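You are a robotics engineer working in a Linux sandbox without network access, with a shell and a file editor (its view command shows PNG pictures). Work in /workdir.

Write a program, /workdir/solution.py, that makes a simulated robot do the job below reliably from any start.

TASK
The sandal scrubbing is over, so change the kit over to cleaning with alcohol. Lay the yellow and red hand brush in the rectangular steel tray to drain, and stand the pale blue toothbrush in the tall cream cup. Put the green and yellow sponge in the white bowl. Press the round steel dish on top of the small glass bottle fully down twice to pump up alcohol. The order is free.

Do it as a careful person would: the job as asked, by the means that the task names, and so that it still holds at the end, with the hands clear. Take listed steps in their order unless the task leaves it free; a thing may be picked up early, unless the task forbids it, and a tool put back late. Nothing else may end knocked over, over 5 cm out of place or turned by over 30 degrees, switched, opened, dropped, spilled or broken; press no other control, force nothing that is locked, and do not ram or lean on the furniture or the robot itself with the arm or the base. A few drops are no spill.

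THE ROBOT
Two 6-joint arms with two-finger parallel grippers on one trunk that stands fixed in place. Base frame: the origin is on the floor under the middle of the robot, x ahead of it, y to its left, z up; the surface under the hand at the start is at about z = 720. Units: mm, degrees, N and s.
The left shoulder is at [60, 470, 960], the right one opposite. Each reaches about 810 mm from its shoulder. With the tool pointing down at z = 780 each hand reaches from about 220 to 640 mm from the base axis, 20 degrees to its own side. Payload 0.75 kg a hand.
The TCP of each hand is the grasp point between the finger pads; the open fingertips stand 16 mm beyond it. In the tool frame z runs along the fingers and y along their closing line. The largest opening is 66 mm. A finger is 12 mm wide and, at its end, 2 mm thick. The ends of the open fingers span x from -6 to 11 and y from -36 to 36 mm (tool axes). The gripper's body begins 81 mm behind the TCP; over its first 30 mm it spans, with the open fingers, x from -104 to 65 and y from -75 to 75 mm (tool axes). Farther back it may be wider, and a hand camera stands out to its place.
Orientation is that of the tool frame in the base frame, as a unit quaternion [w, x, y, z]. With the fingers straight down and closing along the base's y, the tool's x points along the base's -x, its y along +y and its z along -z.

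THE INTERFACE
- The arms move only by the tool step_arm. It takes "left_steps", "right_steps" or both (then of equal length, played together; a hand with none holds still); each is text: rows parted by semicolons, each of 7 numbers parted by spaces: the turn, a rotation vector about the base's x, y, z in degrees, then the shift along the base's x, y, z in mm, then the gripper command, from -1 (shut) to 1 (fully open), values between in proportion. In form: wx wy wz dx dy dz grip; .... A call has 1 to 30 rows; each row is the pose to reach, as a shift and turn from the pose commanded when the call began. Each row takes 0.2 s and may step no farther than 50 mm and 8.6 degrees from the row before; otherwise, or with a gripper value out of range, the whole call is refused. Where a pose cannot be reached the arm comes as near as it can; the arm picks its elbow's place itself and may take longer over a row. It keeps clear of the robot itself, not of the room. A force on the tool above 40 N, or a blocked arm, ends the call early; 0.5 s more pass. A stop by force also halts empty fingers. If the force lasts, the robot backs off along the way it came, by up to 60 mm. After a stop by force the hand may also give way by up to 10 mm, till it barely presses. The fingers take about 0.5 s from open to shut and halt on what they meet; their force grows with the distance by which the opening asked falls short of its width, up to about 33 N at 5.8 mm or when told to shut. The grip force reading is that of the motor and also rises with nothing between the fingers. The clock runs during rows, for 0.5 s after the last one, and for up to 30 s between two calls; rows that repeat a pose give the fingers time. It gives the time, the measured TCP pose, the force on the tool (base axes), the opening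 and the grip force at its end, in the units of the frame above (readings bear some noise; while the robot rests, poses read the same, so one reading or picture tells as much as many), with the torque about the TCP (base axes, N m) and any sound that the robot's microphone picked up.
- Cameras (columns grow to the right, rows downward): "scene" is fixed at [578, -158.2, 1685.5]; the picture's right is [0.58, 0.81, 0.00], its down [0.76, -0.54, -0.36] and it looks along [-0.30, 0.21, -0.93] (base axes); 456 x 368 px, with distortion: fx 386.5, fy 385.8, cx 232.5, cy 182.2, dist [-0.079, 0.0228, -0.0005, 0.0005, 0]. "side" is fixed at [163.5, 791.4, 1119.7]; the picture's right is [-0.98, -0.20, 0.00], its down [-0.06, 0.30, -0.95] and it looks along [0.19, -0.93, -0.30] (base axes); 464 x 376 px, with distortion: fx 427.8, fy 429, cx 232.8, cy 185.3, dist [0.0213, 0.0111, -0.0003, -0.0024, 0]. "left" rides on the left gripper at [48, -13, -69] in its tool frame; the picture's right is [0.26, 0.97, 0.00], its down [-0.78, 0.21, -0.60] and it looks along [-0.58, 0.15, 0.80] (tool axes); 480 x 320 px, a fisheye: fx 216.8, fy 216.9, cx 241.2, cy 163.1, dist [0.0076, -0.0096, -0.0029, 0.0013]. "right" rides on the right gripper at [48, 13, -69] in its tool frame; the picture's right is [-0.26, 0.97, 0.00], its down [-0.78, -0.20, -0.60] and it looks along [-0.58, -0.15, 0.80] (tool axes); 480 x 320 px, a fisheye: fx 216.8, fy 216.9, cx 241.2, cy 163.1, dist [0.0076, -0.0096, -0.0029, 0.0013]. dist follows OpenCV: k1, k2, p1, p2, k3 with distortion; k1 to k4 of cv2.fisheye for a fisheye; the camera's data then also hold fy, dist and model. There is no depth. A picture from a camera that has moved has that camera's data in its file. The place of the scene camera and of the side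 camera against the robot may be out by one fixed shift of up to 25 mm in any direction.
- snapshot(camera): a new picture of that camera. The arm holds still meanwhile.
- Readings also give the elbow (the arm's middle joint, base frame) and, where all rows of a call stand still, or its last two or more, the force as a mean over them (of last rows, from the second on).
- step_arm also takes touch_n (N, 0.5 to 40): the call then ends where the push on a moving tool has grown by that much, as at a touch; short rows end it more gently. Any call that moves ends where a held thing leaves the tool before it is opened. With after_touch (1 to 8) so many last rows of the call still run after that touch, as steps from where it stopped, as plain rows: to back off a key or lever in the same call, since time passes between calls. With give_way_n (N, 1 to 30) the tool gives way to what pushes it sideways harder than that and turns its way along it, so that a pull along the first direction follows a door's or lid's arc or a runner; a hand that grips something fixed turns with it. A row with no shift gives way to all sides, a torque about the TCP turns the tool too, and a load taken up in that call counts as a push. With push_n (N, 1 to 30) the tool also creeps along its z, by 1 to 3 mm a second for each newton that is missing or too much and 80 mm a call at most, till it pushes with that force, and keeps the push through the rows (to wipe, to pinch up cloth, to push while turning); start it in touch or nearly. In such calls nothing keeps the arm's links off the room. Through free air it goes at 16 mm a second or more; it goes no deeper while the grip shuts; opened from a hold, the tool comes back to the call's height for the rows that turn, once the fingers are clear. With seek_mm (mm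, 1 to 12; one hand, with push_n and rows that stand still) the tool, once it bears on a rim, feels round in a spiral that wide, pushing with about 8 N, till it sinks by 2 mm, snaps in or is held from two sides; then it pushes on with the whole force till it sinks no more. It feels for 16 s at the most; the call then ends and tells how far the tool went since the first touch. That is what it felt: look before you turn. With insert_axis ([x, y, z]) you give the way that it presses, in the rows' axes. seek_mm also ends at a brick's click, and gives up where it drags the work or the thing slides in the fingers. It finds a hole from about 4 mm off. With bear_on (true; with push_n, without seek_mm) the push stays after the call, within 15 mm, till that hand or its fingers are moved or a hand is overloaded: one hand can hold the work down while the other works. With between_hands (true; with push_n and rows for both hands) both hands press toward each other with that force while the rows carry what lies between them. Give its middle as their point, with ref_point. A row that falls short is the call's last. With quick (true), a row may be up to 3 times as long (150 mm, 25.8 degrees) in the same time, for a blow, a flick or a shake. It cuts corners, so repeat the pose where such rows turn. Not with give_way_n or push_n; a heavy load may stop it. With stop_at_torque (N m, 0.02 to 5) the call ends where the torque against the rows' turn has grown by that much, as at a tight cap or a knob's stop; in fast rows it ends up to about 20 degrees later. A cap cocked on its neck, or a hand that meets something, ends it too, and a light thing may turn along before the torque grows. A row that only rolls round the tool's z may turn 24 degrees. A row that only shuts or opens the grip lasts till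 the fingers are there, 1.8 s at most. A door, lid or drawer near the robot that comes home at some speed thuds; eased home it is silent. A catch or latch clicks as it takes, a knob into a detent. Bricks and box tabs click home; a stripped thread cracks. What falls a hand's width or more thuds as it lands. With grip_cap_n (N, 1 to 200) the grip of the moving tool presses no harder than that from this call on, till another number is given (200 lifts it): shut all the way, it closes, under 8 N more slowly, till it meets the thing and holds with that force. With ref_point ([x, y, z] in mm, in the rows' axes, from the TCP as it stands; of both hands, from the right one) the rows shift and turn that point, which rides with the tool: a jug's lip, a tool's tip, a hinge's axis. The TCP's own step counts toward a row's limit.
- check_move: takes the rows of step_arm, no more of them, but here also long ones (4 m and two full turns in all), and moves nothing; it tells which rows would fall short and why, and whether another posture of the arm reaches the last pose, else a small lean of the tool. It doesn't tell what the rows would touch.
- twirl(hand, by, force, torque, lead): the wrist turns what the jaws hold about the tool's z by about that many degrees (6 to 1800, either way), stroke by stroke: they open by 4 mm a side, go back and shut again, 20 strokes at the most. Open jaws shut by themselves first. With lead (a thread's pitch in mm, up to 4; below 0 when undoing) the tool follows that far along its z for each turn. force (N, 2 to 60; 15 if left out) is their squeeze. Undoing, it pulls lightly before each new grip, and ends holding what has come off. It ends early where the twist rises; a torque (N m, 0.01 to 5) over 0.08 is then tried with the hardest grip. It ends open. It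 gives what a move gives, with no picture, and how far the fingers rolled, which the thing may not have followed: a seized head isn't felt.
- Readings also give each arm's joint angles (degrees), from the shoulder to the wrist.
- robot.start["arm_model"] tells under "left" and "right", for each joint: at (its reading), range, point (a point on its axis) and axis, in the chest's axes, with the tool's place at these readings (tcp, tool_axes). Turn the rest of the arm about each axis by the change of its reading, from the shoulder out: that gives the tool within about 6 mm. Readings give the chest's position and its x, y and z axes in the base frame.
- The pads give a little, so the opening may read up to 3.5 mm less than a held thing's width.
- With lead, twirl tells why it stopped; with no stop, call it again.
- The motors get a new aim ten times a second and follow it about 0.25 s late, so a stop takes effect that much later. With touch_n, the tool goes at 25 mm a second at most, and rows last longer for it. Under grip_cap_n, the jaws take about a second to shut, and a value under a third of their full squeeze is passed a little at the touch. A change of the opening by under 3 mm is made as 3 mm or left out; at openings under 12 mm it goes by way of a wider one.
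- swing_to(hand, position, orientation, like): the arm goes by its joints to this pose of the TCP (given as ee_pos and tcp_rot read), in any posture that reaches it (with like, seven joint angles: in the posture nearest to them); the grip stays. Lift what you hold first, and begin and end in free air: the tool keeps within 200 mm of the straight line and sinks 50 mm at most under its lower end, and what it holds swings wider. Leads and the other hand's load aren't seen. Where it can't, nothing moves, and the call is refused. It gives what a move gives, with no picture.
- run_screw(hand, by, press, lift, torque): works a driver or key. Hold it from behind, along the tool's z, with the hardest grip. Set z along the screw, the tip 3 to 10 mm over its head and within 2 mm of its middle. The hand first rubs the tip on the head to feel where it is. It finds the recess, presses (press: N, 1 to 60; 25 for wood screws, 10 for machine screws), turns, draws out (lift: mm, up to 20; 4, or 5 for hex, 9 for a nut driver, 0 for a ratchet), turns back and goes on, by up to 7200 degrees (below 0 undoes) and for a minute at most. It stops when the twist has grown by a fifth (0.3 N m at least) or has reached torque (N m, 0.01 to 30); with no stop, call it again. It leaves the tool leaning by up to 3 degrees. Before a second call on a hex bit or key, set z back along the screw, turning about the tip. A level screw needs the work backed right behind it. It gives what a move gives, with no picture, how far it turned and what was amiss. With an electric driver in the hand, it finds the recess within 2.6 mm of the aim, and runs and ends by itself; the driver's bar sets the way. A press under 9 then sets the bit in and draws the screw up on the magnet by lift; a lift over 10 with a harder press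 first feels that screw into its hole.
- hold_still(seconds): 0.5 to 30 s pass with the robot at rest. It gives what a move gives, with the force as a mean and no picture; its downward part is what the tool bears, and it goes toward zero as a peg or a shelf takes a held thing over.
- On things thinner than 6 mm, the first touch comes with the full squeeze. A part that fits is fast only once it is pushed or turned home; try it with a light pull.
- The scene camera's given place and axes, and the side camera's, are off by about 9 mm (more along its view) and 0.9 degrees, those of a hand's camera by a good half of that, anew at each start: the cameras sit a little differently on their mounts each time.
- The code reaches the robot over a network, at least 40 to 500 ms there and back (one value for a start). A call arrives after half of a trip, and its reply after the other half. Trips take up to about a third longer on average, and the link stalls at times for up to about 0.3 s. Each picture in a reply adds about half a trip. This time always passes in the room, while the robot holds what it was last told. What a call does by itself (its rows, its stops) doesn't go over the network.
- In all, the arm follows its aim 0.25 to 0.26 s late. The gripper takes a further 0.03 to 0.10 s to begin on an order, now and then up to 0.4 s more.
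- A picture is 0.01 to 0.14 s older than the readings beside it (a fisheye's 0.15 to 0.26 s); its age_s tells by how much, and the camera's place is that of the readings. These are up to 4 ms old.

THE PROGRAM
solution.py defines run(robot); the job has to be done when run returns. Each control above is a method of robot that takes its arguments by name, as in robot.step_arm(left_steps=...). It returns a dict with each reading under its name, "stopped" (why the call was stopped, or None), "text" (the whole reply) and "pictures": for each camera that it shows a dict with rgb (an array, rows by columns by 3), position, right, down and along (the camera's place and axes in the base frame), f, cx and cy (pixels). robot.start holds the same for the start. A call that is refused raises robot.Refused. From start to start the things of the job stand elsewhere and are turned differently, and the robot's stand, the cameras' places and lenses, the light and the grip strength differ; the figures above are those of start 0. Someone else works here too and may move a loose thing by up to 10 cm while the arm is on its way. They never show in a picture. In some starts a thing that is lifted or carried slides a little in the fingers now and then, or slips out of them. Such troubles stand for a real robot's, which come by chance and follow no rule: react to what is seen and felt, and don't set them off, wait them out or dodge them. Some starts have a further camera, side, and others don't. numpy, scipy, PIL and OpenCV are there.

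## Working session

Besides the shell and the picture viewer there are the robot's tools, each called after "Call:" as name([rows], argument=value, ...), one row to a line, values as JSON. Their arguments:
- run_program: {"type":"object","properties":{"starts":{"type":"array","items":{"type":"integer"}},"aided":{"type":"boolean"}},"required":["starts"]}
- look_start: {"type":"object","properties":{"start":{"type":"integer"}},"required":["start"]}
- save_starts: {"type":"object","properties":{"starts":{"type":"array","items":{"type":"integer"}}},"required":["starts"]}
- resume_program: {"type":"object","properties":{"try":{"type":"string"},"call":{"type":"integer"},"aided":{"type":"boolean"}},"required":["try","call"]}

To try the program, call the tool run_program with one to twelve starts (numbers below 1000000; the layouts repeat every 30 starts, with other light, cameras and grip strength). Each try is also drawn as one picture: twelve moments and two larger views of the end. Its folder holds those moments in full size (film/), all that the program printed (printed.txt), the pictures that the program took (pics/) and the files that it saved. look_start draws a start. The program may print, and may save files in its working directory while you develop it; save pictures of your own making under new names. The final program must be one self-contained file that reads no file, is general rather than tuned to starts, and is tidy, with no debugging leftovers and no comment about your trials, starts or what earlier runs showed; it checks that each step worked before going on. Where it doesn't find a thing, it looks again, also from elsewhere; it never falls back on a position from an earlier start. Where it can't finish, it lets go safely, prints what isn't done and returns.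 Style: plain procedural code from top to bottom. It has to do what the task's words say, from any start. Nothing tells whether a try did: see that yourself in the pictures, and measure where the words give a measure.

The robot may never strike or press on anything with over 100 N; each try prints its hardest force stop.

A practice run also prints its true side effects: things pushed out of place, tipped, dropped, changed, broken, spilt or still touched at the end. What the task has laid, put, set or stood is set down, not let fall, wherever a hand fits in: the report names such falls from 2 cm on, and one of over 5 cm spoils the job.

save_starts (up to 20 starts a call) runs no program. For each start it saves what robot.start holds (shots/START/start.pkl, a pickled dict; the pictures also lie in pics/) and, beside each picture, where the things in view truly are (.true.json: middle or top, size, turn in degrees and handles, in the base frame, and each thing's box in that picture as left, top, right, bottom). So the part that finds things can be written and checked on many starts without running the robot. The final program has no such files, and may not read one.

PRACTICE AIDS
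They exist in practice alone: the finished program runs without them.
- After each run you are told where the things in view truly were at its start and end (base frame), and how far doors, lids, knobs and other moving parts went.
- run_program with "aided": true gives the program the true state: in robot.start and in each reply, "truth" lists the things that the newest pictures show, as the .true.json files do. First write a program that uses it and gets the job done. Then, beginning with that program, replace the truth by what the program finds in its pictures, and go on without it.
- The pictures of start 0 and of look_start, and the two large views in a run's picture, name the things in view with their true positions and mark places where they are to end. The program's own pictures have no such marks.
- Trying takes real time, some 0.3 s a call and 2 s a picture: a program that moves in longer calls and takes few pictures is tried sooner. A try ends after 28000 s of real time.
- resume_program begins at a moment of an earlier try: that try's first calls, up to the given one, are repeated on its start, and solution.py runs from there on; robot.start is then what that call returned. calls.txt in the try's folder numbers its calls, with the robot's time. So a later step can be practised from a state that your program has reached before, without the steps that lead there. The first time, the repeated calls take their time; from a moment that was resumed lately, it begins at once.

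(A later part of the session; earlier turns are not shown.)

```bash
cd /workdir && cat src/a_head.py src/b_model.py
```

```text
"""Puts the hand brush, the toothbrush and the sponge away and pumps the alcohol bottle twice.

The hand cameras find the things by their outlines. The same fits calibrate the arms'
joint readings, so that things and fingertips are known in one frame. Units: mm, degrees, N.
"""
from itertools import product

import cv2
import numpy as np
from scipy.ndimage import map_coordinates
from scipy.spatial.transform import Rotation

TABLE = 720.0
UP = np.array([0.0, 0.0, 1.0])
HANDS = ("left", "right")
OTHER = {"left": "right", "right": "left"}
SIDE = {"left": -1.0, "right": 1.0}

state = {}


class Trouble(Exception):
    """A step did not work; the text says why."""


class Missing(Trouble):
    """A thing was not found anywhere on the table."""


def rot(vector):
    return cv2.Rodrigues(np.radians(np.asarray(vector, float)))[0]


def rotvec(matrix):
    return np.degrees(Rotation.from_matrix(matrix).as_rotvec())


def unit(vector):
    return vector / np.linalg.norm(vector, axis=-1, keepdims=True)


def heading(yaw):
    return np.array([np.cos(np.radians(yaw)), np.sin(np.radians(yaw)), 0.0])


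def combine(frame, pose):
    """A pose (place, axes) that is given within a frame, as seen from outside it."""
    return frame[0] + frame[1] @ pose[0], frame[1] @ pose[1]


def invert(pose):
    return -pose[0] @ pose[1], pose[1].T


# ---------------------------------------------------------------- arm geometry

SHOULDER = {"left": np.array([60.0, 470.0, 960.0]), "right": np.array([60.0, -470.0, 960.0])}
UPPER_ARM, FOREARM, HAND_LENGTH, ARM_BEND = 305.9, 300.0, 200.0, 11.31
LIMITS = np.array([[-120, 120], [-60, 68], [18, 165], [-150, 150], [14, 122], [-170, 170]], float)
WRIST_TO_TOOL = np.array([[0.0, 0.0, 1.0], [0.0, 1.0, 0.0], [-1.0, 0.0, 0.0]])
DOWN = np.diag([-1.0, 1.0, -1.0])
TIP = np.array([4.0, 0.0, 16.0])


def forward(hand, q):
    """Place and axes of the tool at these joint angles."""
    side = SIDE[hand]
    waist = rot([0, 0, side * q[0]])
    elbow = SHOULDER[hand] + waist @ rot([0, q[1] + ARM_BEND, 0]) @ (UP * UPPER_ARM)
    forearm = waist @ rot([0, q[1] + q[2] - 90, 0])
    axes = (forearm @ rot([side * q[3], 0, 0]) @ rot([0, q[4], 0]) @ rot([side * q[5], 0, 0])
            @ WRIST_TO_TOOL)
    return elbow + forearm[:, 0] * FOREARM + axes[:, 2] * HAND_LENGTH, axes


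def inverse(hand, place, axes):
    """Joint angles for a tool pose; the arm is stretched toward a pose that is too far."""
    side = SIDE[hand]
    wrist = place - axes[:, 2] * HAND_LENGTH - SHOULDER[hand]
    span = np.clip(np.linalg.norm(wrist), 50.0, UPPER_ARM + FOREARM - 0.5)
    waist = np.degrees(np.arctan2(wrist[1], wrist[0]))
    rise = np.arctan2(wrist[2], np.hypot(wrist[0], wrist[1]))
    upper = np.arccos((UPPER_ARM ** 2 + span ** 2 - FOREARM ** 2) / (2 * UPPER_ARM * span))
    lower = np.arccos((FOREARM ** 2 + span ** 2 - UPPER_ARM ** 2) / (2 * FOREARM * span))
    shoulder = 90 - np.degrees(rise + upper) - ARM_BEND
    pitch = np.degrees(lower - rise)
    m = (rot([0, 0, waist]) @ rot([0, pitch, 0])).T @ axes @ WRIST_TO_TOOL.T
    return np.array([side * waist, shoulder, pitch + 90 - shoulder,
                     side * np.degrees(np.arctan2(m[1, 0], -m[2, 0])),
                     np.degrees(np.arccos(np.clip(m[0, 0], -1, 1))),
                     side * np.degrees(np.arctan2(m[0, 1], m[0, 2]))])


# ---------------------------------------------------------------- what the things look like

def curve(corners, step, closed=True):
    """Evenly spaced points on a counter-clockwise polyline, with their outward normals."""
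    corners = np.array([*corners, corners[0]] if closed else corners, float)
    along = np.r_[0, np.cumsum(np.linalg.norm(np.diff(corners, axis=0), axis=1))]
    count = round(along[-1] / step)
    at = (np.arange(count) + 0.5) * along[-1] / count
    points, ahead, behind = (np.c_[np.interp(at + d, along, corners[:, 0]), np.interp(at + d, along, corners[:, 1])]
                             for d in (0, 1, -1))
    return points, unit(ahead - behind) @ [[0, -1], [1, 0]]


def rounded(half_length, half_width, radius, step=5.0):
    corners = [np.array([sx * (half_length - radius), sy * (half_width - radius)]) + radius * heading(90 * k + a)[:2]
               for k, (sx, sy) in enumerate([(1, 1), (-1, 1), (-1, -1), (1, -1)]) for a in range(0, 91, 5)]
    return curve(corners, step)


def ring(radius, step=5.0):
    return rounded(radius, radius, radius, step)


def mirrored(profile, step=5.0, closed=True):
    """Outline from half widths along the length, running from the +x end round to it."""
    return curve([(x, w) for x, w in profile[::-1]] + [(x, -w) for x, w in profile], step, closed)


def edge(outline, far, near, channel, kind, least, slants=(-9.0, 9.0)):
    """An outline: its heights where it faces away from and toward the camera, how it shows,
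    and between which slants of the line of sight the thing itself does not hide it."""
    return dict(points=outline[0], normals=outline[1], far=TABLE + far, near=TABLE + near,
                channel=channel, kind=kind, least=least, slants=slants)


EDGES = {
    "sponge": [edge(rounded(46.6, 31.6, 8), 30.4, 25.3, "green", "rise", 0.08)],
    "brush": [edge(mirrored([(-77.3, 2), (-75, 7.5), (-70.5, 11.5), (-64, 13.3), (-55, 13), (-35, 10.8),
                             (-22, 12.5), (-8, 15.7), (71, 15.7), (75.5, 14), (77.3, 10)]),
                   20.5, 16.3, "warm", "rise", 0.15),
              edge(curve([(-8, -11), (-8, 11)], 2.5, False), 23, 23, "red", "rise", 0.12),
              edge(curve([(-55.5, 9), (-55.5, -9)], 2.5, False), 23, 23, "red", "rise", 0.12)],
    "toothbrush": [edge(mirrored([(-88.3, 1), (-86.5, 3.3), (-82, 4.7), (-60, 5.3), (-35, 5.9), (-10, 5.6),
                                  (10, 4.7), (30, 3.2), (45, 2.5), (52, 2.8)], 5.0, False),
                        5.5, 4.4, "blue", "rise", 0.05),
                   edge(rounded(13.5, 5, 1, 4.0) + np.array([[[74.5, 0]], [[0, 0]]]), 13, 7, "light", "fall", 0.08)],
    "tray": [edge(rounded(63.1, 43.1, 12), 17, 18.5, "light", "fall", 0.12),
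             edge(rounded(56, 36, 7, 8.0), 8, 8, "light", "rise", 0.12, (-9, 0.4))],
    "bowl": [edge(ring(54.8, 8.0), 59.4, 57.4, "light", "valley", 0.025),
             edge(ring(53.4, 8.0), 59, 59, "light", "rise", 0.12, (-9, 0.25)),
             edge(ring(45.3, 8.0), 17.5, 17.5, "teal", "rise", 0.015, (-9, 0.1))],
    "cup": [edge(ring(37.0, 4.0), 94.2, 94.2, "light", "ridge", 0.035)],
    "pump": [edge(ring(7.2, 2.5), 96, 96, "light", "fall", 0.06),
             edge(ring(16.3, 3.0), 99.5, 99.5, "light", "any", 0.06, (-9, 0.05)),
             edge(ring(19.0, 3.0), 79, 79, "light", "rise", 0.15, (0, 9)),
             edge(ring(21.6, 3.0), 68, 68, "teal", "fall", 0.018, (-0.05, 9))],
}
SYMMETRY = {"sponge": 180, "brush": 360, "toothbrush": 360, "tray": 180, "bowl": 0, "cup": 0, "pump": 0}
THINGS = tuple(EDGES)
GOAL = {"brush": "tray", "sponge": "bowl", "toothbrush": "cup"}
CONTENT = {vessel: name for name, vessel in GOAL.items()}

# The share of an outline that has to fit for a thing to be found, and to be confirmed where it was.
GOOD_FIT = {**dict.fromkeys(THINGS, 0.7), "tray": 0.65, "pump": 0.55}
FAIR_FIT = {**dict.fromkeys(THINGS, 0.6), "tray": 0.54, "bowl": 0.4, "cup": 0.4, "pump": 0.45}
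GLIMPSE = 0.12  # the least share of an outline in view by which a thing can be confirmed
SIGHT = {**dict.fromkeys(THINGS, 520), "pump": 430}

# Half length, half width, corner radius and height of the room that each thing takes up.
BULK = {"sponge": (47, 32, 8, 32), "brush": (78, 16, 8, 24), "toothbrush": (89, 6, 4, 15),
        "tray": (65, 45, 14, 18), "bowl": (55, 55, 55, 59), "cup": (38, 38, 38, 95),
        "pump": (33, 33, 33, 101)}
WIDTHS = {"brush": (12, 40), "sponge": (2, 45), "toothbrush": (2, 16)}  # finger openings that tell of a hold

# Silhouette of the finger near the hand camera and of the far one: x, outward from the pad, z.
FINGER_EDGES = np.array([[[15.85, 11.58, -15], [10.28, -0.75, 13.31], [-1.56, -0.09, 16.44], [-5.53, 0.09, -20]],
                         [[15.68, 11.55, -15], [9.09, -0.08, 15.54], [-1.06, -0.02, 15.71], [-8.76, 0.02, -20]]])
# Cuts through a finger: z, x from and to, outward from the pad from and to.
FINGER_CUTS = np.array([[16, -2, 10, 0, 2], [-15, -10, 17, 0, 13], [-42, -22, 24, 1, 24],
                        [-50, -25, 33, 2, 27], [-58, -25, 33, 3, 28], [-66, -22, 24, 6, 27],
                        [-81, -20, 22, 8, 27]], float)


# ---------------------------------------------------------------- the estimate

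# For each hand: errors of its six joint readings, of its base's place and of its camera's aim,
# and a passing error of the tool's pose. For each thing: x, y and yaw.
HAND_SPREAD = np.array([0.9, 0.6, 0.8, 2.2, 1.4, 2.2, 3, 3, 2.5, 0.3, 0.3, 0.3, 0.9, 0.9, 0.9, 0.22, 0.22, 0.18])
DRIFT = np.r_[0.02 * HAND_SPREAD, 0.02 * HAND_SPREAD, np.full(3 * len(THINGS), 0.1)]
SLOT = {hand: 18 * k + np.arange(18) for k, hand in enumerate(HANDS)}
SLOT.update({name: 36 + 3 * k + np.arange(3) for k, name in enumerate(THINGS)})


def begin(robot):
    spread = np.r_[HAND_SPREAD, HAND_SPREAD, np.full(3 * len(THINGS), 100.0)]
    state.update(robot=robot, mean=np.zeros(len(spread)), cov=np.diag(spread ** 2), known=set(), placed={},
                 hints={}, doubts={}, mount={}, outlines={hand: [] for hand in HANDS}, white={}, grasp={}, strokes=0,
                 held=dict.fromkeys(HANDS), opening=dict.fromkeys(HANDS, 66.0))
    note(robot.start)


def note(reading):
    """Keeps the newest readings, and the joint angles that go with their tool poses."""
    state.update(reading=reading, joints={})
    for hand in HANDS:
        axes = Rotation.from_quat(np.roll(reading[hand + "_tcp_rot"], -1)).as_matrix()
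        state["joints"][hand] = inverse(hand, np.array(reading[hand + "_ee_pos"], float), axes)


def forget(slots, values, spread):
    """Starts these entries of the estimate afresh."""
    state["mean"][slots] = values
    state["cov"][slots, :] = 0
    state["cov"][:, slots] = 0
    state["cov"][slots, slots] = np.square(spread)


def lose(name, spot):
    """Gives a thing up as missing; it is to be looked for at this spot first."""
    state["known"].discard(name)
    state["hints"][name] = (1.0, spot[:2])


def where(name):
    return state["mean"][SLOT[name]].copy()


def frame_of(name):
    pose = where(name)
    return np.r_[pose[:2], TABLE], rot([0, 0, pose[2]])


def joints(hand):
    return state["joints"][hand].copy()


def width(hand):
    return float(state["reading"][hand + "_width"])


def tool_pose(hand, mean=None):
    """Where the tool truly is, as far as the estimate tells."""
    error = (state["mean"] if mean is None else mean)[SLOT[hand]]
    place, axes = forward(hand, joints(hand) + error[:6])
    return place + error[6:9] + error[12:15], rot(error[15:18]) @ axes


def joints_for(hand, place, axes):
    """The joint readings at which the tool truly has this pose."""
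    error = state["mean"][SLOT[hand]]
    return inverse(hand, place - error[6:9] - error[12:15], rot(-error[15:18]) @ axes) - error[:6]


def reachable(hand, place, axes, margin=0.0):
    q = joints_for(hand, place, axes)
    return bool(np.all(q > LIMITS[:, 0] + margin) and np.all(q < LIMITS[:, 1] - margin))


def mount_pose(hand, mean=None):
    """The hand camera in the tool's frame."""
    place, axes = state["mount"][hand]
    turn = rot((state["mean"] if mean is None else mean)[SLOT[hand][9:12]])
    return TIP + turn @ (place - TIP), turn @ axes


def camera_pose(hand, mean=None):
    return combine(tool_pose(hand, mean), mount_pose(hand, mean))
```

```bash
cd /workdir && cat src/c_vision.py
```

```text
# ---------------------------------------------------------------- pictures

def project(picture, camera, points):
    """Pixels of points in a fisheye picture."""
    local = (points - camera[0]) @ camera[1]
    radius = np.hypot(local[..., 0], local[..., 1]) + 1e-9
    angle = np.arctan2(radius, local[..., 2])
    scale = angle * np.polyval([*picture["dist"][3::-1], 1], np.minimum(angle, 1.4) ** 2) / radius
    return local[..., :2] * scale[..., None] * [picture["f"], picture["fy"]] + [picture["cx"], picture["cy"]]


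def project_edge(picture, camera, points, tangents):
    """Pixels of points on an edge, and the edge's normals in the picture."""
    pixels = project(picture, camera, points)
    return pixels, unit(project(picture, camera, points + 0.2 * tangents) - pixels) @ [[0, 1], [-1, 0]]


def sample(image, pixels):
    return map_coordinates(image, [pixels[..., 1], pixels[..., 0]], order=1, mode="nearest")


def contrast(kind, inner, middle, outer):
    """How strongly three values across an edge show that kind of edge."""
    if kind == "ridge":
        return middle - np.maximum(inner, outer)
    if kind == "valley":
        return np.minimum(inner, outer) - middle
    return {"rise": inner - outer, "fall": outer - inner, "any": np.abs(inner - outer)}[kind]


def nearest_edges(image, kind, pixels, normals, reach):
    """The strongest edge within reach along each normal: its pixel and its contrast."""
    offsets = np.arange(-reach - 0.5, reach + 0.6, 0.5)
    across = normals[:, None] * (2.0 if kind in ("ridge", "valley") else 1.25)
    line = pixels[:, None] + normals[:, None] * offsets[:, None]
    score = contrast(kind, sample(image, line - across), sample(image, line), sample(image, line + across))
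    best = 1 + (score * (1 - 0.3 * (offsets / reach) ** 2))[:, 1:-1].argmax(1)
    before, peak, after = (score[np.arange(len(best)), best + d] for d in (-1, 0, 1))
    shift = np.clip(0.5 * (before - after) / np.minimum(before - 2 * peak + after, -1e-6), -1, 1)
    return pixels + normals * (offsets[best] + 0.5 * shift)[:, None], peak


def slopes(function, at, step=0.01):
    """A function's value and its Jacobian."""
    value = function(at)
    return value, np.array([(function(at + d) - value) / step for d in np.eye(len(at)) * step]).T


def calibrate_mount(hand, picture):
    """Places the hand camera on the tool by the outline of the open fingers in this and earlier pictures."""
    state["outlines"][hand].append(np.minimum(picture["rgb"].max(2), 130))
    image = cv2.GaussianBlur(np.max(state["outlines"][hand], 0).astype(np.float32), (0, 0), 0.6)
    place, axes = forward(hand, joints(hand))
    given = axes.T @ (picture["position"] - place)
    u, _, v = np.linalg.svd(axes.T @ np.array([picture["right"], picture["down"], picture["along"]]).T)
    points, tangents = [], []
    for corners, side in zip(FINGER_EDGES, (SIDE[hand], -SIDE[hand])):
        corners = (corners + [0, width(hand) / 2, 0]) * [1, side, 1]
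        for a, b, count in zip(corners, corners[1:], (12, 5, 12)):
            points += [a + (b - a) * t for t in (np.arange(count) + 0.8) / (count + 0.6)]
            tangents += [unit(b - a) * side] * count
    points, tangents = np.array(points), np.array(tangents)
    shift = np.zeros(3)
    for reach in (24, 18, 12, 7, 4, 3, 2.5):
        pixels, normals = project_edge(picture, (given + shift, u @ v), points, tangents)
        found, strength = nearest_edges(image, "fall", pixels, normals, reach)
        good = (strength > 18) & (sample(image, found - 3 * normals) < 70)
        for _ in range(3):
            miss, slope = slopes(lambda s: ((project(picture, (given + s, u @ v), points) - found) * normals).sum(1),
                                 shift)
            weight = good / (1 + (6 * miss / reach) ** 2)
            shift -= np.linalg.solve(slope.T @ (slope * weight[:, None]) + np.eye(3) / 25,
                                     slope.T @ (miss * weight) + shift / 25)
    state["mount"][hand] = (given + shift, u @ v)


def paint_out(mask, picture, camera, points):
    """Blanks the convex hull of these points in a mask."""
    pixels = np.clip(project(picture, camera, points), -2000, 2000).astype(np.int32)
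    cv2.fillConvexPoly(mask, cv2.convexHull(pixels), 0)


def bulk_points(name, frame):
    """Points round the foot and the top of a thing that has this frame."""
    rim = rounded(*BULK[name][:3], 12.0)[0]
    return frame[0] + np.vstack([np.c_[rim, np.full(len(rim), z)] for z in (0, BULK[name][3])]) @ frame[1].T


def take_view(hand):
    """A picture of a hand camera, its colour channels and the part that the fingers and their load leave free."""
    picture = state["robot"].snapshot(camera=hand)["pictures"][hand]
    if len(state["outlines"][hand]) < 4 and width(hand) > 64 and not state["held"][hand]:
        calibrate_mount(hand, picture)
    rgb = picture["rgb"].astype(np.float32)
    rows, columns = np.indices(rgb.shape[:2])
    free = (np.hypot(columns - picture["cx"], rows - picture["cy"]) < 230).astype(np.uint8)
    free[[0, -1]] = 0
    cuts = np.array([[[x, y + width(hand) / 2, z] for x in (x0, x1) for y in (y0, y1)]
                     for z, x0, x1, y0, y1 in FINGER_CUTS])
    for side in (1, -1):
        for a, b in zip(cuts, cuts[1:]):
            paint_out(free, picture, mount_pose(hand), np.vstack([a, b]) * [1, side, 1])
    if state["held"][hand]:
        paint_out(free, picture, mount_pose(hand), bulk_points(state["held"][hand], invert(state["grasp"][hand])))
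    free = cv2.erode(free, np.ones((5, 5), np.uint8))
    camera = camera_pose(hand)
    grid = np.array([[x, y, TABLE] for x in range(260, 560, 8) for y in range(-520, 520, 8)], float)
    pixels = project(picture, camera, grid)
    pixels = pixels[sample(free, pixels) > 0].astype(int)
    colours = rgb[pixels[:, 1], pixels[:, 0]]
    colours = colours[(np.ptp(colours, axis=1) < 0.25 * colours.mean(1)) & (colours.mean(1) > 55)]
    if len(colours) > 40 or hand not in state["white"]:
        state["white"][hand] = np.median(colours, 0) if len(colours) else np.full(3, 120.0)
    red, green, blue = cv2.split(cv2.GaussianBlur(rgb / state["white"][hand], (0, 0), 0.6).astype(np.float32))
    light = (red + green + blue) / 3
    deep_blue = cv2.dilate(np.uint8(blue - red > 0.36), np.ones((7, 7), np.uint8))
    channels = dict(light=light, green=2 * np.minimum(green - red, green - blue).clip(0), warm=0.6 * (red - blue),
                    red=np.minimum(red - green, 2.5 * (red - green) - 1.5 * (red - blue)).clip(0),
                    blue=(blue - red).clip(0) * (1 + light) * (1 - deep_blue),
                    teal=cv2.GaussianBlur((green - red).clip(-0.05, 0.12), (0, 0), 0.8))
    return dict(hand=hand, picture=picture, free=free, channels=channels)


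def free_for(view, name):
    """The part of a picture in which nothing is known to stand in front of this thing."""
    free = view["free"].copy()
    camera = camera_pose(view["hand"])
    for other in state["known"] - {name}:
        nearer = np.linalg.norm(where(other)[:2] - camera[0][:2]) < np.linalg.norm(where(name)[:2] - camera[0][:2])
        if BULK[other][3] > 50 and (BULK[name][3] < 50 or nearer):
            paint_out(free, view["picture"], camera, bulk_points(other, frame_of(other)))
    for other, frame in state["placed"].items():
        paint_out(free, view["picture"], camera, bulk_points(other, frame))
    return free


def edge_points(group, pose, lens):
    """An outline's points and tangents in the base frame, and which of them show to a camera at this place."""
    turn = rot([0, 0, pose[2]])[:2, :2]
    points, normals = group["points"] @ turn.T + pose[:2], group["normals"] @ turn.T
    slant = ((lens[:2] - points) * normals).sum(1) / max(lens[2] - group["far"], 1.0)
    slant = slant.clip(-8, 8)
    height = group["far"] + (group["near"] - group["far"]) * np.clip(0.5 + 4 * slant, 0, 1)
    return (np.c_[points, height], np.c_[-normals[:, 1], normals[:, 0], np.zeros(len(points))],
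            (slant > group["slants"][0]) & (slant < group["slants"][1]))


def search(view, name, free, middle, half, yaws):
    """Slides a thing's outline over a top view of the table; gives the pose that fits best."""
    camera = camera_pose(view["hand"])
    cell = 1 if name == "pump" else 2
    border = int(np.hypot(*BULK[name][:2])) // 2 * 2 + 4
    half = np.ceil(np.asarray(half) / 2).astype(int) * 2
    xs, ys = (middle[k] + np.arange(-half[k] - border, half[k] + border + cell) for k in (0, 1))
    layers = []
    for group in EDGES[name]:
        plane = np.stack([*np.meshgrid(xs, ys, indexing="ij"), np.zeros((len(xs), len(ys)))], -1)
        pixels = project(view["picture"], camera, plane + UP * (group["far"] + group["near"]) / 2).astype(np.float32)
        top = cv2.remap(view["channels"][group["channel"]], pixels, None, cv2.INTER_LINEAR)
        seen = cv2.remap(free, pixels, None, cv2.INTER_NEAREST).astype(np.float32)
        gap = float(np.clip((camera[0][2] - group["far"]) / 95, 1.5, 4.0))
        maps = []
        for k in range(16):
            dx, dy = gap * heading(22.5 * k)[:2]
            inner, outer = (cv2.warpAffine(top, np.array([[1, 0, s * dy], [0, 1, s * dx]]), top.shape[::-1])
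                            for s in (1, -1))
            strength = np.clip(contrast(group["kind"], inner, top, outer) / group["least"] - 0.5, 0, 1)
            strength = cv2.dilate(strength * seen, np.ones((cell + 1, cell + 1), np.uint8))
            slant = (camera[0] - plane) @ heading(22.5 * k) / (camera[0][2] - group["far"])
            shown = (slant > group["slants"][0]) & (slant < group["slants"][1])
            maps.append(np.ascontiguousarray(((strength - 0.35) * seen * shown)[::cell, ::cell]))
        layers.append(maps)
    rows, columns = 2 * half // cell + 1
    best = (-np.inf, None)
    for yaw in yaws:
        turn = rot([0, 0, yaw])[:2, :2]
        total = np.zeros((rows, columns), np.float32)
        for group, maps in zip(EDGES[name], layers):
            normals = group["normals"] @ turn.T
            bins = np.round(np.degrees(np.arctan2(normals[:, 1], normals[:, 0])) / 22.5).astype(int) % 16
            for (i, j), k in zip(np.round((group["points"] @ turn.T + border) / cell).astype(int), bins):
                total += maps[k][i:i + rows, j:j + columns]
        i, j = np.unravel_index(total.argmax(), total.shape)
        if total[i, j] > best[0]:
            best = (total[i, j], np.array([middle[0] - half[0] + i * cell, middle[1] - half[1] + j * cell, yaw]))
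    return best[1]


def match(view, name, free, camera, pose, reach):
    """Edges of the picture near a thing's outline: for each point its pixel, normal and flags."""
    parts = []
    for group in EDGES[name]:
        points, tangents, shown = edge_points(group, pose, camera[0])
        pixels, normals = project_edge(view["picture"], camera, points, tangents)
        found, strength = nearest_edges(view["channels"][group["channel"]], group["kind"], pixels, normals, reach)
        seen = shown & (sample(free, pixels) > 0) & (sample(free, found) > 0)
        parts.append((found, normals, shown, seen, seen & (strength > group["least"])))
    return [np.concatenate(column) for column in zip(*parts)]


def misses(view, name, camera, pose, matched):
    """How many pixels each outline point lies off the edge that it was matched with."""
    points = np.vstack([edge_points(group, pose, camera[0])[0] for group in EDGES[name]])
    return ((project(view["picture"], camera, points) - matched[0]) * matched[1]).sum(1)


def refine(view, slots, sightings):
    """Fits the given entries of the estimate to the edges matched for each thing; changes nothing."""
    prior, mean = state["mean"], state["mean"].copy()
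    information = np.linalg.inv(state["cov"])
    sightings = dict(sightings)
    for reach in (0, 0, 4, 2.5, 2):
        def all_misses(values):
            trial = mean.copy()
            trial[slots] = values
            camera = camera_pose(view["hand"], trial)
            return np.concatenate([misses(view, name, camera, trial[SLOT[name]], matched)
                                   for name, (_, matched) in sightings.items()])
        if reach:
            camera = camera_pose(view["hand"], mean)
            sightings = {name: (free, match(view, name, free, camera, mean[SLOT[name]], reach))
                         for name, (free, _) in sightings.items()}
        miss, slope = slopes(all_misses, mean[slots])
        weight = np.concatenate([matched[4] * 60 / len(matched[4]) for _, matched in sightings.values()])
        weight = weight / (1 + (4 * miss / reach) ** 2) if reach else weight
        normal, gradient = information.copy(), information @ (mean - prior)
        normal[np.ix_(slots, slots)] += slope.T @ (slope * weight[:, None])
        gradient[slots] += slope.T @ (miss * weight)
        mean -= np.linalg.solve(normal, gradient)
    return mean, np.linalg.inv(normal), sightings


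def align(view, name, free, placing, spread):
    """Fits the few values by which placing() gives a camera and a thing's pose.

    Gives them, the matched edges, the share of the outline that is seen and the share of that which fits."""
    values, spread = np.zeros(len(spread)), np.array(spread, float)
    for reach in (5, 3, 2):
        matched = match(view, name, free, *placing(values), reach)
        for _ in range(2):
            miss, slope = slopes(lambda v: misses(view, name, *placing(v), matched), values)
            weight = matched[4] / (1 + (3 * miss / reach) ** 2)
            values -= np.linalg.solve(slope.T @ (slope * weight[:, None]) + np.diag(spread ** -2),
                                      slope.T @ (miss * weight) + values / spread ** 2)
    shown, seen, fits = matched[2], matched[3], matched[4] & (np.abs(miss) < 1.0)
    return values, (*matched[:4], fits), seen.sum() / max(shown.sum(), 1), fits.sum() / max(seen.sum(), 1)


def sight(view, name, free, pose):
    """Fits a thing's outline from a rough pose: its pose, matched edges, share seen and share that fits."""
    lens, lens_axes = camera_pose(view["hand"])
    pivot = np.r_[pose[:2], TABLE]

    def placing(values):
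        leaned = combine((pivot + UP * values[5], rot([values[3], values[4], 0])), (lens - pivot, lens_axes))
        return leaned, pose + values[:3]

    doubt = np.sqrt(np.diag(state["cov"])[SLOT[view["hand"]][3:6]]).mean()
    values, *rest = align(view, name, free, placing, [10, 10, 10, 0.3 + doubt, 0.3 + doubt, 2 + 3 * doubt])
    return pose + values[:3], *rest


def share_in_view(view, name, free):
    """How much of a known thing's outline should show in a picture."""
    camera = camera_pose(view["hand"])
    points, _, shown = (np.concatenate(column) for column in
                        zip(*[edge_points(group, where(name), camera[0]) for group in EDGES[name]]))
    if not shown.any() or np.linalg.norm(points.mean(0) - camera[0]) > SIGHT[name]:
        return 0.0
    return float(np.mean(sample(free, project(view["picture"], camera, points[shown]))))


def recognise(view, name, free, least):
    """Finds a thing where it was last seen, else near there, else anywhere in view; or gives None."""
    lens = camera_pose(view["hand"])[0]
    middle, half, near = np.array([430.0, np.clip(lens[1], -200, 200)]), (210, 320), None
    if name in state["known"]:
        share = share_in_view(view, name, free)
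        if share < least:
            return None
        doubt = np.sqrt(np.diag(state["cov"])[SLOT[view["hand"]][3:5]].sum())
        room = 10 + 0.04 * doubt * np.linalg.norm(lens - np.r_[where(name)[:2], TABLE])
        turns = np.arange(-9, 10, 3) if SYMMETRY[name] else np.zeros(1)
        poses = (where(name), search(view, name, free, where(name)[:2], (room, room), where(name)[2] + turns))
        near = max((sight(view, name, free, pose) for pose in poses), key=lambda found: found[2] * found[3] ** 2)
        near = near if near[2] > 0.8 * least and near[3] > FAIR_FIT[name] else None
        if share < 0.6 or (near and near[3] > GOOD_FIT[name] + 0.12):
            return near
        middle, half = where(name)[:2], (130, 130)
    wide = sight(view, name, free, search(view, name, free, middle, half, np.arange(0, SYMMETRY[name] or 1, 4.0)))
    if (wide[2] > 0.65 and wide[3] > GOOD_FIT[name] and np.linalg.norm(lens - np.r_[wide[0][:2], TABLE]) < SIGHT[name]
            and (not near or wide[2] * wide[3] > 1.15 * near[2] * near[3])):
        return wide
    steep = np.linalg.norm(lens[:2] - middle) < 0.6 * (lens[2] - TABLE)
    if not near and name in state["known"] and share > 0.7 and steep:
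        lose(name, middle)
    if not near and wide[2] * wide[3] > state["hints"].get(name, [0.6 * GOOD_FIT[name]])[0]:
        state["hints"][name] = (wide[2] * wide[3], wide[0][:2])
    return near


def shows_flank(view):
    """Whether a flank of the cup shows where it should; from close by, the camera is too low to see the rim."""
    camera, foot = camera_pose(view["hand"]), frame_of("cup")[0]
    toward, heights = (camera[0] - foot) * [1, 1, 0], np.arange(54, 91, 3)
    for side in (1, -1):
        outward = rot(side * UP * np.degrees(np.arccos(37 / max(np.linalg.norm(toward), 40)))) @ unit(toward)
        points = foot + np.outer(heights, UP) + np.outer(32.8 + 0.055 * heights, outward)
        pixels, normals = project_edge(view["picture"], camera, points, UP)
        found, strength = nearest_edges(view["channels"]["light"], "any", pixels, normals, 10)
        offsets = ((found - pixels) * normals).sum(1)[(strength > 0.04) & (sample(view["free"], pixels) > 0)]
        if len(offsets) and np.sum(np.abs(offsets - np.median(offsets)) < 2) >= 7:
            return True
    return False


def shows_inside(view, name):
    """Whether a picture from above shows a thing in its vessel's opening; None if the fingers are in the way."""
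    (origin, frame), (*outline, height) = frame_of(GOAL[name]), BULK[GOAL[name]]
    rim = rounded(*outline, 2.0)[0]
    rings = np.array([np.c_[rim * scale, np.full(len(rim), height)] for scale in np.arange(0.3, 0.86, 0.05)])
    pixels = project(view["picture"], camera_pose(view["hand"]), origin + rings @ frame.T)
    if sample(view["free"], pixels).mean() < 0.98:
        return None
    warm, light = sample(view["channels"]["warm"], pixels), sample(view["channels"]["light"], pixels)
    # The sponge may look as pale as the bowl, but its straight edges cut across the rings.
    steps = np.abs(np.roll(light, 2, 1) - 2 * light + np.roll(light, -2, 1)) / np.median(light)
    say('cover', name, [round(float(np.mean(m)), 3) for m in (warm > 0.3, warm < -0.015, steps > 0.08)])
    return bool({"brush": np.mean(warm > 0.3) > 0.22, "toothbrush": np.mean(warm < -0.015) > 0.05,
                 "sponge": np.mean(steps > 0.08) > 0.02}[name])


def look(hand, target=None):
    """Brings the estimate up to date with a picture of this hand's camera; gives the things that it shows."""
    forget(SLOT[hand][12:], 0, HAND_SPREAD[12:])
    state["cov"] += np.diag(DRIFT ** 2)
    view = take_view(hand)
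    sightings = {}
    for name in THINGS:
        if name in state["placed"] or name in state["held"].values():
            continue
        free = free_for(view, name)
        found = recognise(view, name, free, GLIMPSE if name == target else 0.3)
        if not found:
            continue
        sightings[name] = (free, found[1])
        moved = name not in state["known"] or np.abs(found[0] - where(name)).max() > 45
        if not moved:
            change = refine(view, np.r_[SLOT[hand], SLOT[name]], {name: sightings[name]})[0] - state["mean"]
            moved = change @ np.linalg.solve(state["cov"], change) > 25
        if moved:
            forget(SLOT[name], found[0], [60, 60, 20])
    if sightings:
        slots = np.concatenate([SLOT[hand], *(SLOT[name] for name in sightings)])
        state["mean"], state["cov"], _ = refine(view, slots, sightings)
        state["known"] |= set(sightings)
    state["view"] = view
    return set(sightings)
```

```bash
cd /workdir && cat src/d_motion.py
```

```text
# ---------------------------------------------------------------- moving the soft arms

GIVE = np.array([0.3, 0.38, 0.2, 0.7, 0.38, 2.0])  # degrees that each joint yields per N m


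def levers(hand, q):
    """For each joint, the tool's shift in metres and its turn for one radian."""
    place, axes = forward(hand, q)
    moved = [forward(hand, q + change) for change in np.eye(6) * 0.01]
    return np.array([np.r_[(p - place) / 1000 / np.radians(0.01), rotvec(a @ axes.T) / 0.01] for p, a in moved])


def force(hand):
    reading = state["reading"]
    return np.array(reading.get(hand + "_mean force", reading[hand + "_ft_force"]), float)


def torques(hand):
    """What the motors give beyond the arm's weight."""
    q = joints(hand)
    lever = forward(hand, q)[1][:, 2] * HAND_LENGTH / 1000
    return -levers(hand, q) @ np.r_[force(hand), state["reading"][hand + "_moment"] - np.cross(lever, force(hand))]


def friction(q, change):
    """The torques that it takes to move the joints on by this change."""
    reach = UPPER_ARM * np.sin(np.radians(q[1] + ARM_BEND)) + FOREARM * np.sin(np.radians(q[1] + q[2]))
    shoulder = 0.3 + 0.0034 * reach if change[1] > 0 else 0.35 + 0.007 * reach
    elbow = (1.7 if change[2] > 0 else 2.1) * np.sin(np.radians(q[1] + q[2]))
    return np.array([0.35, shoulder, elbow, 0.09, 0.33, 0.04]) * np.clip(change / 0.08, -1, 1)


def command(hand, aims, last=None, **options):
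    """Sends joint aims as rows of poses, starting from the last aim or the one that the motors' torques show."""
    last = joints(hand) + GIVE * torques(hand) if last is None else last
    poses = [forward(hand, last)]
    for aim in aims:
        place, axes = forward(hand, aim)
        count = int(max(np.linalg.norm(place - poses[-1][0]) / 44, np.linalg.norm(rotvec(axes @ poses[-1][1].T)) / 7.5))
        poses += [forward(hand, q) for q in np.linspace(last, aim, count + 2)[1:]]
        last = aim
    grip = state["opening"][hand] / 33 - 1
    for first in range(0, len(poses) - 1, 30):
        (origin, frame), *part = poses[first:first + 31]
        rows = [[*rotvec(axes @ frame.T), *(place - origin), grip] for place, axes in part]
        text = ";".join(" ".join(f"{number:.3f}" for number in row) for row in rows)
        note(state["robot"].step_arm(**{hand + "_steps": text}, **options))
        stopped, name = state["reading"]["stopped"], state["held"][hand]
        if name and ("left the tool" in (stopped or "") or width(hand) < WIDTHS[name][0]):
            state["held"][hand] = None
            lose(name, tool_pose(hand)[0])
            raise Trouble(f"the {name} slipped out of the fingers")
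        if stopped:
            return False
    return True


def follow(hand, path):
    """Takes the joints along a list of readings, allowing for their friction; then eases off."""
    drag = [GIVE * friction(q, q - before) for q, before in zip(path, [joints(hand), *path])]
    aims = [q + lead for q, lead in zip(path, drag)]
    return command(hand, aims + [aims[-1]] + [path[-1] + 0.6 * drag[-1]] * 2)


def trace(hand, poses, step):
    """Moves the tool straight from pose to pose, by at most this many millimetres a row."""
    path = []
    for (start, frame), (place, axes) in zip([tool_pose(hand), *poses], poses):
        turn = rotvec(axes @ frame.T)
        count = 1 + int(max(np.linalg.norm(place - start) / step, np.linalg.norm(turn) / min(step, 6)))
        path += [joints_for(hand, start + (place - start) * t, rot(turn * t) @ frame)
                 for t in np.arange(1, count + 1) / count]
    return follow(hand, path)


def line(hand, place, axes, step=25.0):
    return trace(hand, [(place, axes)], step)


def settle(hand, place, axes, tolerance=1.5, step=25.0):
    """Moves straight to a pose and corrects till the readings agree, or till that helps no more.

    The shoulder sticks on tiny moves, so the other joints make those."""
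    before = np.inf
    for number in range(5):
        shift, turn = place - tool_pose(hand)[0], rotvec(axes @ tool_pose(hand)[1].T)
        off, askew = np.linalg.norm(shift), np.linalg.norm(turn)
        if (off < tolerance and askew < 2 + tolerance) or (number > 2 and off > before - 0.3):
            break
        before = off
        change = joints_for(hand, place, axes) - joints(hand)
        if abs(change[1]) < (1.0 if number else 0.55) and np.abs(change).max() < 5:
            weights = np.array([1, 1, 1, 0.07, 0.07, 0.07])
            others = (levers(hand, joints(hand)) * weights * np.array([[1], [0], [1], [1], [1], [1]])).T
            change = np.linalg.lstsq(others, np.r_[np.degrees(shift / 1000), turn] * weights, rcond=None)[0]
            follow(hand, [joints(hand) + change])
        else:
            line(hand, place, axes, step)
    return np.linalg.norm(tool_pose(hand)[0] - place) < 3 + 2 * tolerance


def set_opening(hand, opening, rows=5, **options):
    """Opens or shuts the fingers where the tool stands."""
    if opening != state["opening"][hand]:
        state["opening"][hand] = float(opening)
        command(hand, [joints(hand) + 0.5 * GIVE * torques(hand)] * rows, **options)


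# ---------------------------------------------------------------- keeping clear

def box(low, high, step=13.0):
    """Points on the faces of a box."""
    ticks = [np.linspace(a, b, 2 + int((b - a) / step)) for a, b in zip(low, high)]
    points = np.stack(np.meshgrid(*ticks), -1).reshape(-1, 3)
    return points[((points == low) | (points == high)).any(1)]


BODY = np.vstack([box((-25, -75, -105), (30, 75, -81)), box((30, -25, -90), (66, 25, -67)),
                  box((-110, -25, -135), (-30, 25, -92))])
FINGER = np.vstack([np.linspace(a, b, 8) for a, b in zip(*[
    [[x, y, z] for z, x0, x1, y0, y1 in cuts for x in (x0, (x0 + x1) / 2, x1) for y in (y0, y1)]
    for cuts in (FINGER_CUTS[:-1], FINGER_CUTS[1:])])])
PLATFORM = (200.0, 835.0)  # front edge and top of the robot's own stand


def hand_points(opening):
    finger = FINGER + [0, opening / 2, 0]
    return np.vstack([BODY, finger, finger * [1, -1, 1]])


def distance_to(name, points):
    """How far points lie outside the room that a thing takes up; of an empty vessel only the wall counts."""
    length, breadth, radius, height = BULK[name]
    origin, frame = state["placed"].get(name) or frame_of(name)
    filled = CONTENT.get(name) in state["placed"]
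    points = (points - origin) @ frame
    corner = np.abs(points[:, :2]) - [length - radius, breadth - radius]
    beside = np.linalg.norm(corner.clip(0), axis=1) + corner.max(1).clip(max=0) - radius
    above = points[:, 2] - height - (95 if name == "cup" and filled else 0)
    if name in CONTENT and not filled:
        beside = np.maximum(beside, -beside - 2 + 0.15 * above.clip(max=0))
    return np.hypot(beside.clip(0), above.clip(0)) + np.maximum(beside, above).clip(max=0)


def clearance(points, ignored):
    """The least distance of these points from the robot's stand and from the things, but for the ignored ones."""
    gaps = [np.maximum(points[:, 0] - PLATFORM[0], points[:, 2] - PLATFORM[1])]
    gaps += [distance_to(name, points) for name in {*state["known"], *state["placed"]} - set(ignored)]
    return float(np.min(gaps))


def carried_points(hand):
    """Points on the hand and on what it holds, in the tool's frame."""
    points = hand_points(max(width(hand), state["opening"][hand]))
    if state["held"][hand]:
        points = np.vstack([points, bulk_points(state["held"][hand], invert(state["grasp"][hand]))])
    return points


def raised(points, place, axes):
    """The place at or above this one at which all these points of the tool pass over everything."""
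    height = 215 if "toothbrush" in state["placed"] else 125
    return np.r_[place[:2], max(place[2], TABLE + height - (points @ axes[2]).min())]


def rise(hand):
    """Lifts the tool straight up till it is clear of everything."""
    for _ in range(3):
        place, axes = tool_pose(hand)
        top = raised(carried_points(hand), place, axes)
        if top[2] < place[2] + 10 or line(hand, top, axes):
            return


def travel(hand, place, axes, tolerance=3.0):
    """Takes the tool to a pose by way of a safe height, the wrist turning the way its joints allow."""
    for _ in range(3):
        start, frame = tool_pose(hand)
        if np.linalg.norm((place - start)[:2]) < 30 and np.linalg.norm(rotvec(axes @ frame.T)) < 15:
            return settle(hand, place, axes, tolerance)
        rise(hand)
        points = carried_points(hand)
        start, top = tool_pose(hand)[0], raised(points, place, axes)
        first, last = joints(hand), joints_for(hand, top, axes)
        count = 1 + int(max(np.linalg.norm(top - start) / 32, np.abs(last - first).max() / 6.5))
        error, path = state["mean"][SLOT[hand]], []
        for t in np.arange(1, count) / count:
            middle, turned = forward(hand, first + (last - first) * t + error[:6])
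            middle[2] = start[2] + (top[2] - start[2]) * t
            path.append(joints_for(hand, raised(points, middle, turned), turned))
        if follow(hand, path + [last]):
            settle(hand, top, axes, max(tolerance, 5.0))
    raise Trouble(f"the {hand} arm was stopped on its way")


def park(hand):
    place = np.array([300.0, -420 * SIDE[hand], 1020.0])
    if np.linalg.norm(tool_pose(hand)[0] - place) > 40:
        travel(hand, place, DOWN, 25.0)


def strain(hand, place, axes, points, ignored=()):
    """How ill a pose suits a hand: by its joints' limits, there and at a safe height, and by what is near."""
    angles = np.array([joints_for(hand, at, axes) for at in (place, raised(points, place, axes))])
    room = min((angles - LIMITS[:, 0]).min(), (LIMITS[:, 1] - angles).min())
    if room < 0:
        return np.inf
    points = place + points @ axes.T
    gap = min(clearance(points, ignored), points[:len(BODY), 2].min() - TABLE - 15)
    return 0.05 * max(15 - room, 0) ** 2 + 0.03 * max(58 - angles[:, 2].min(), 0) ** 2 + 0.2 * max(18 - gap, 0) ** 2
```

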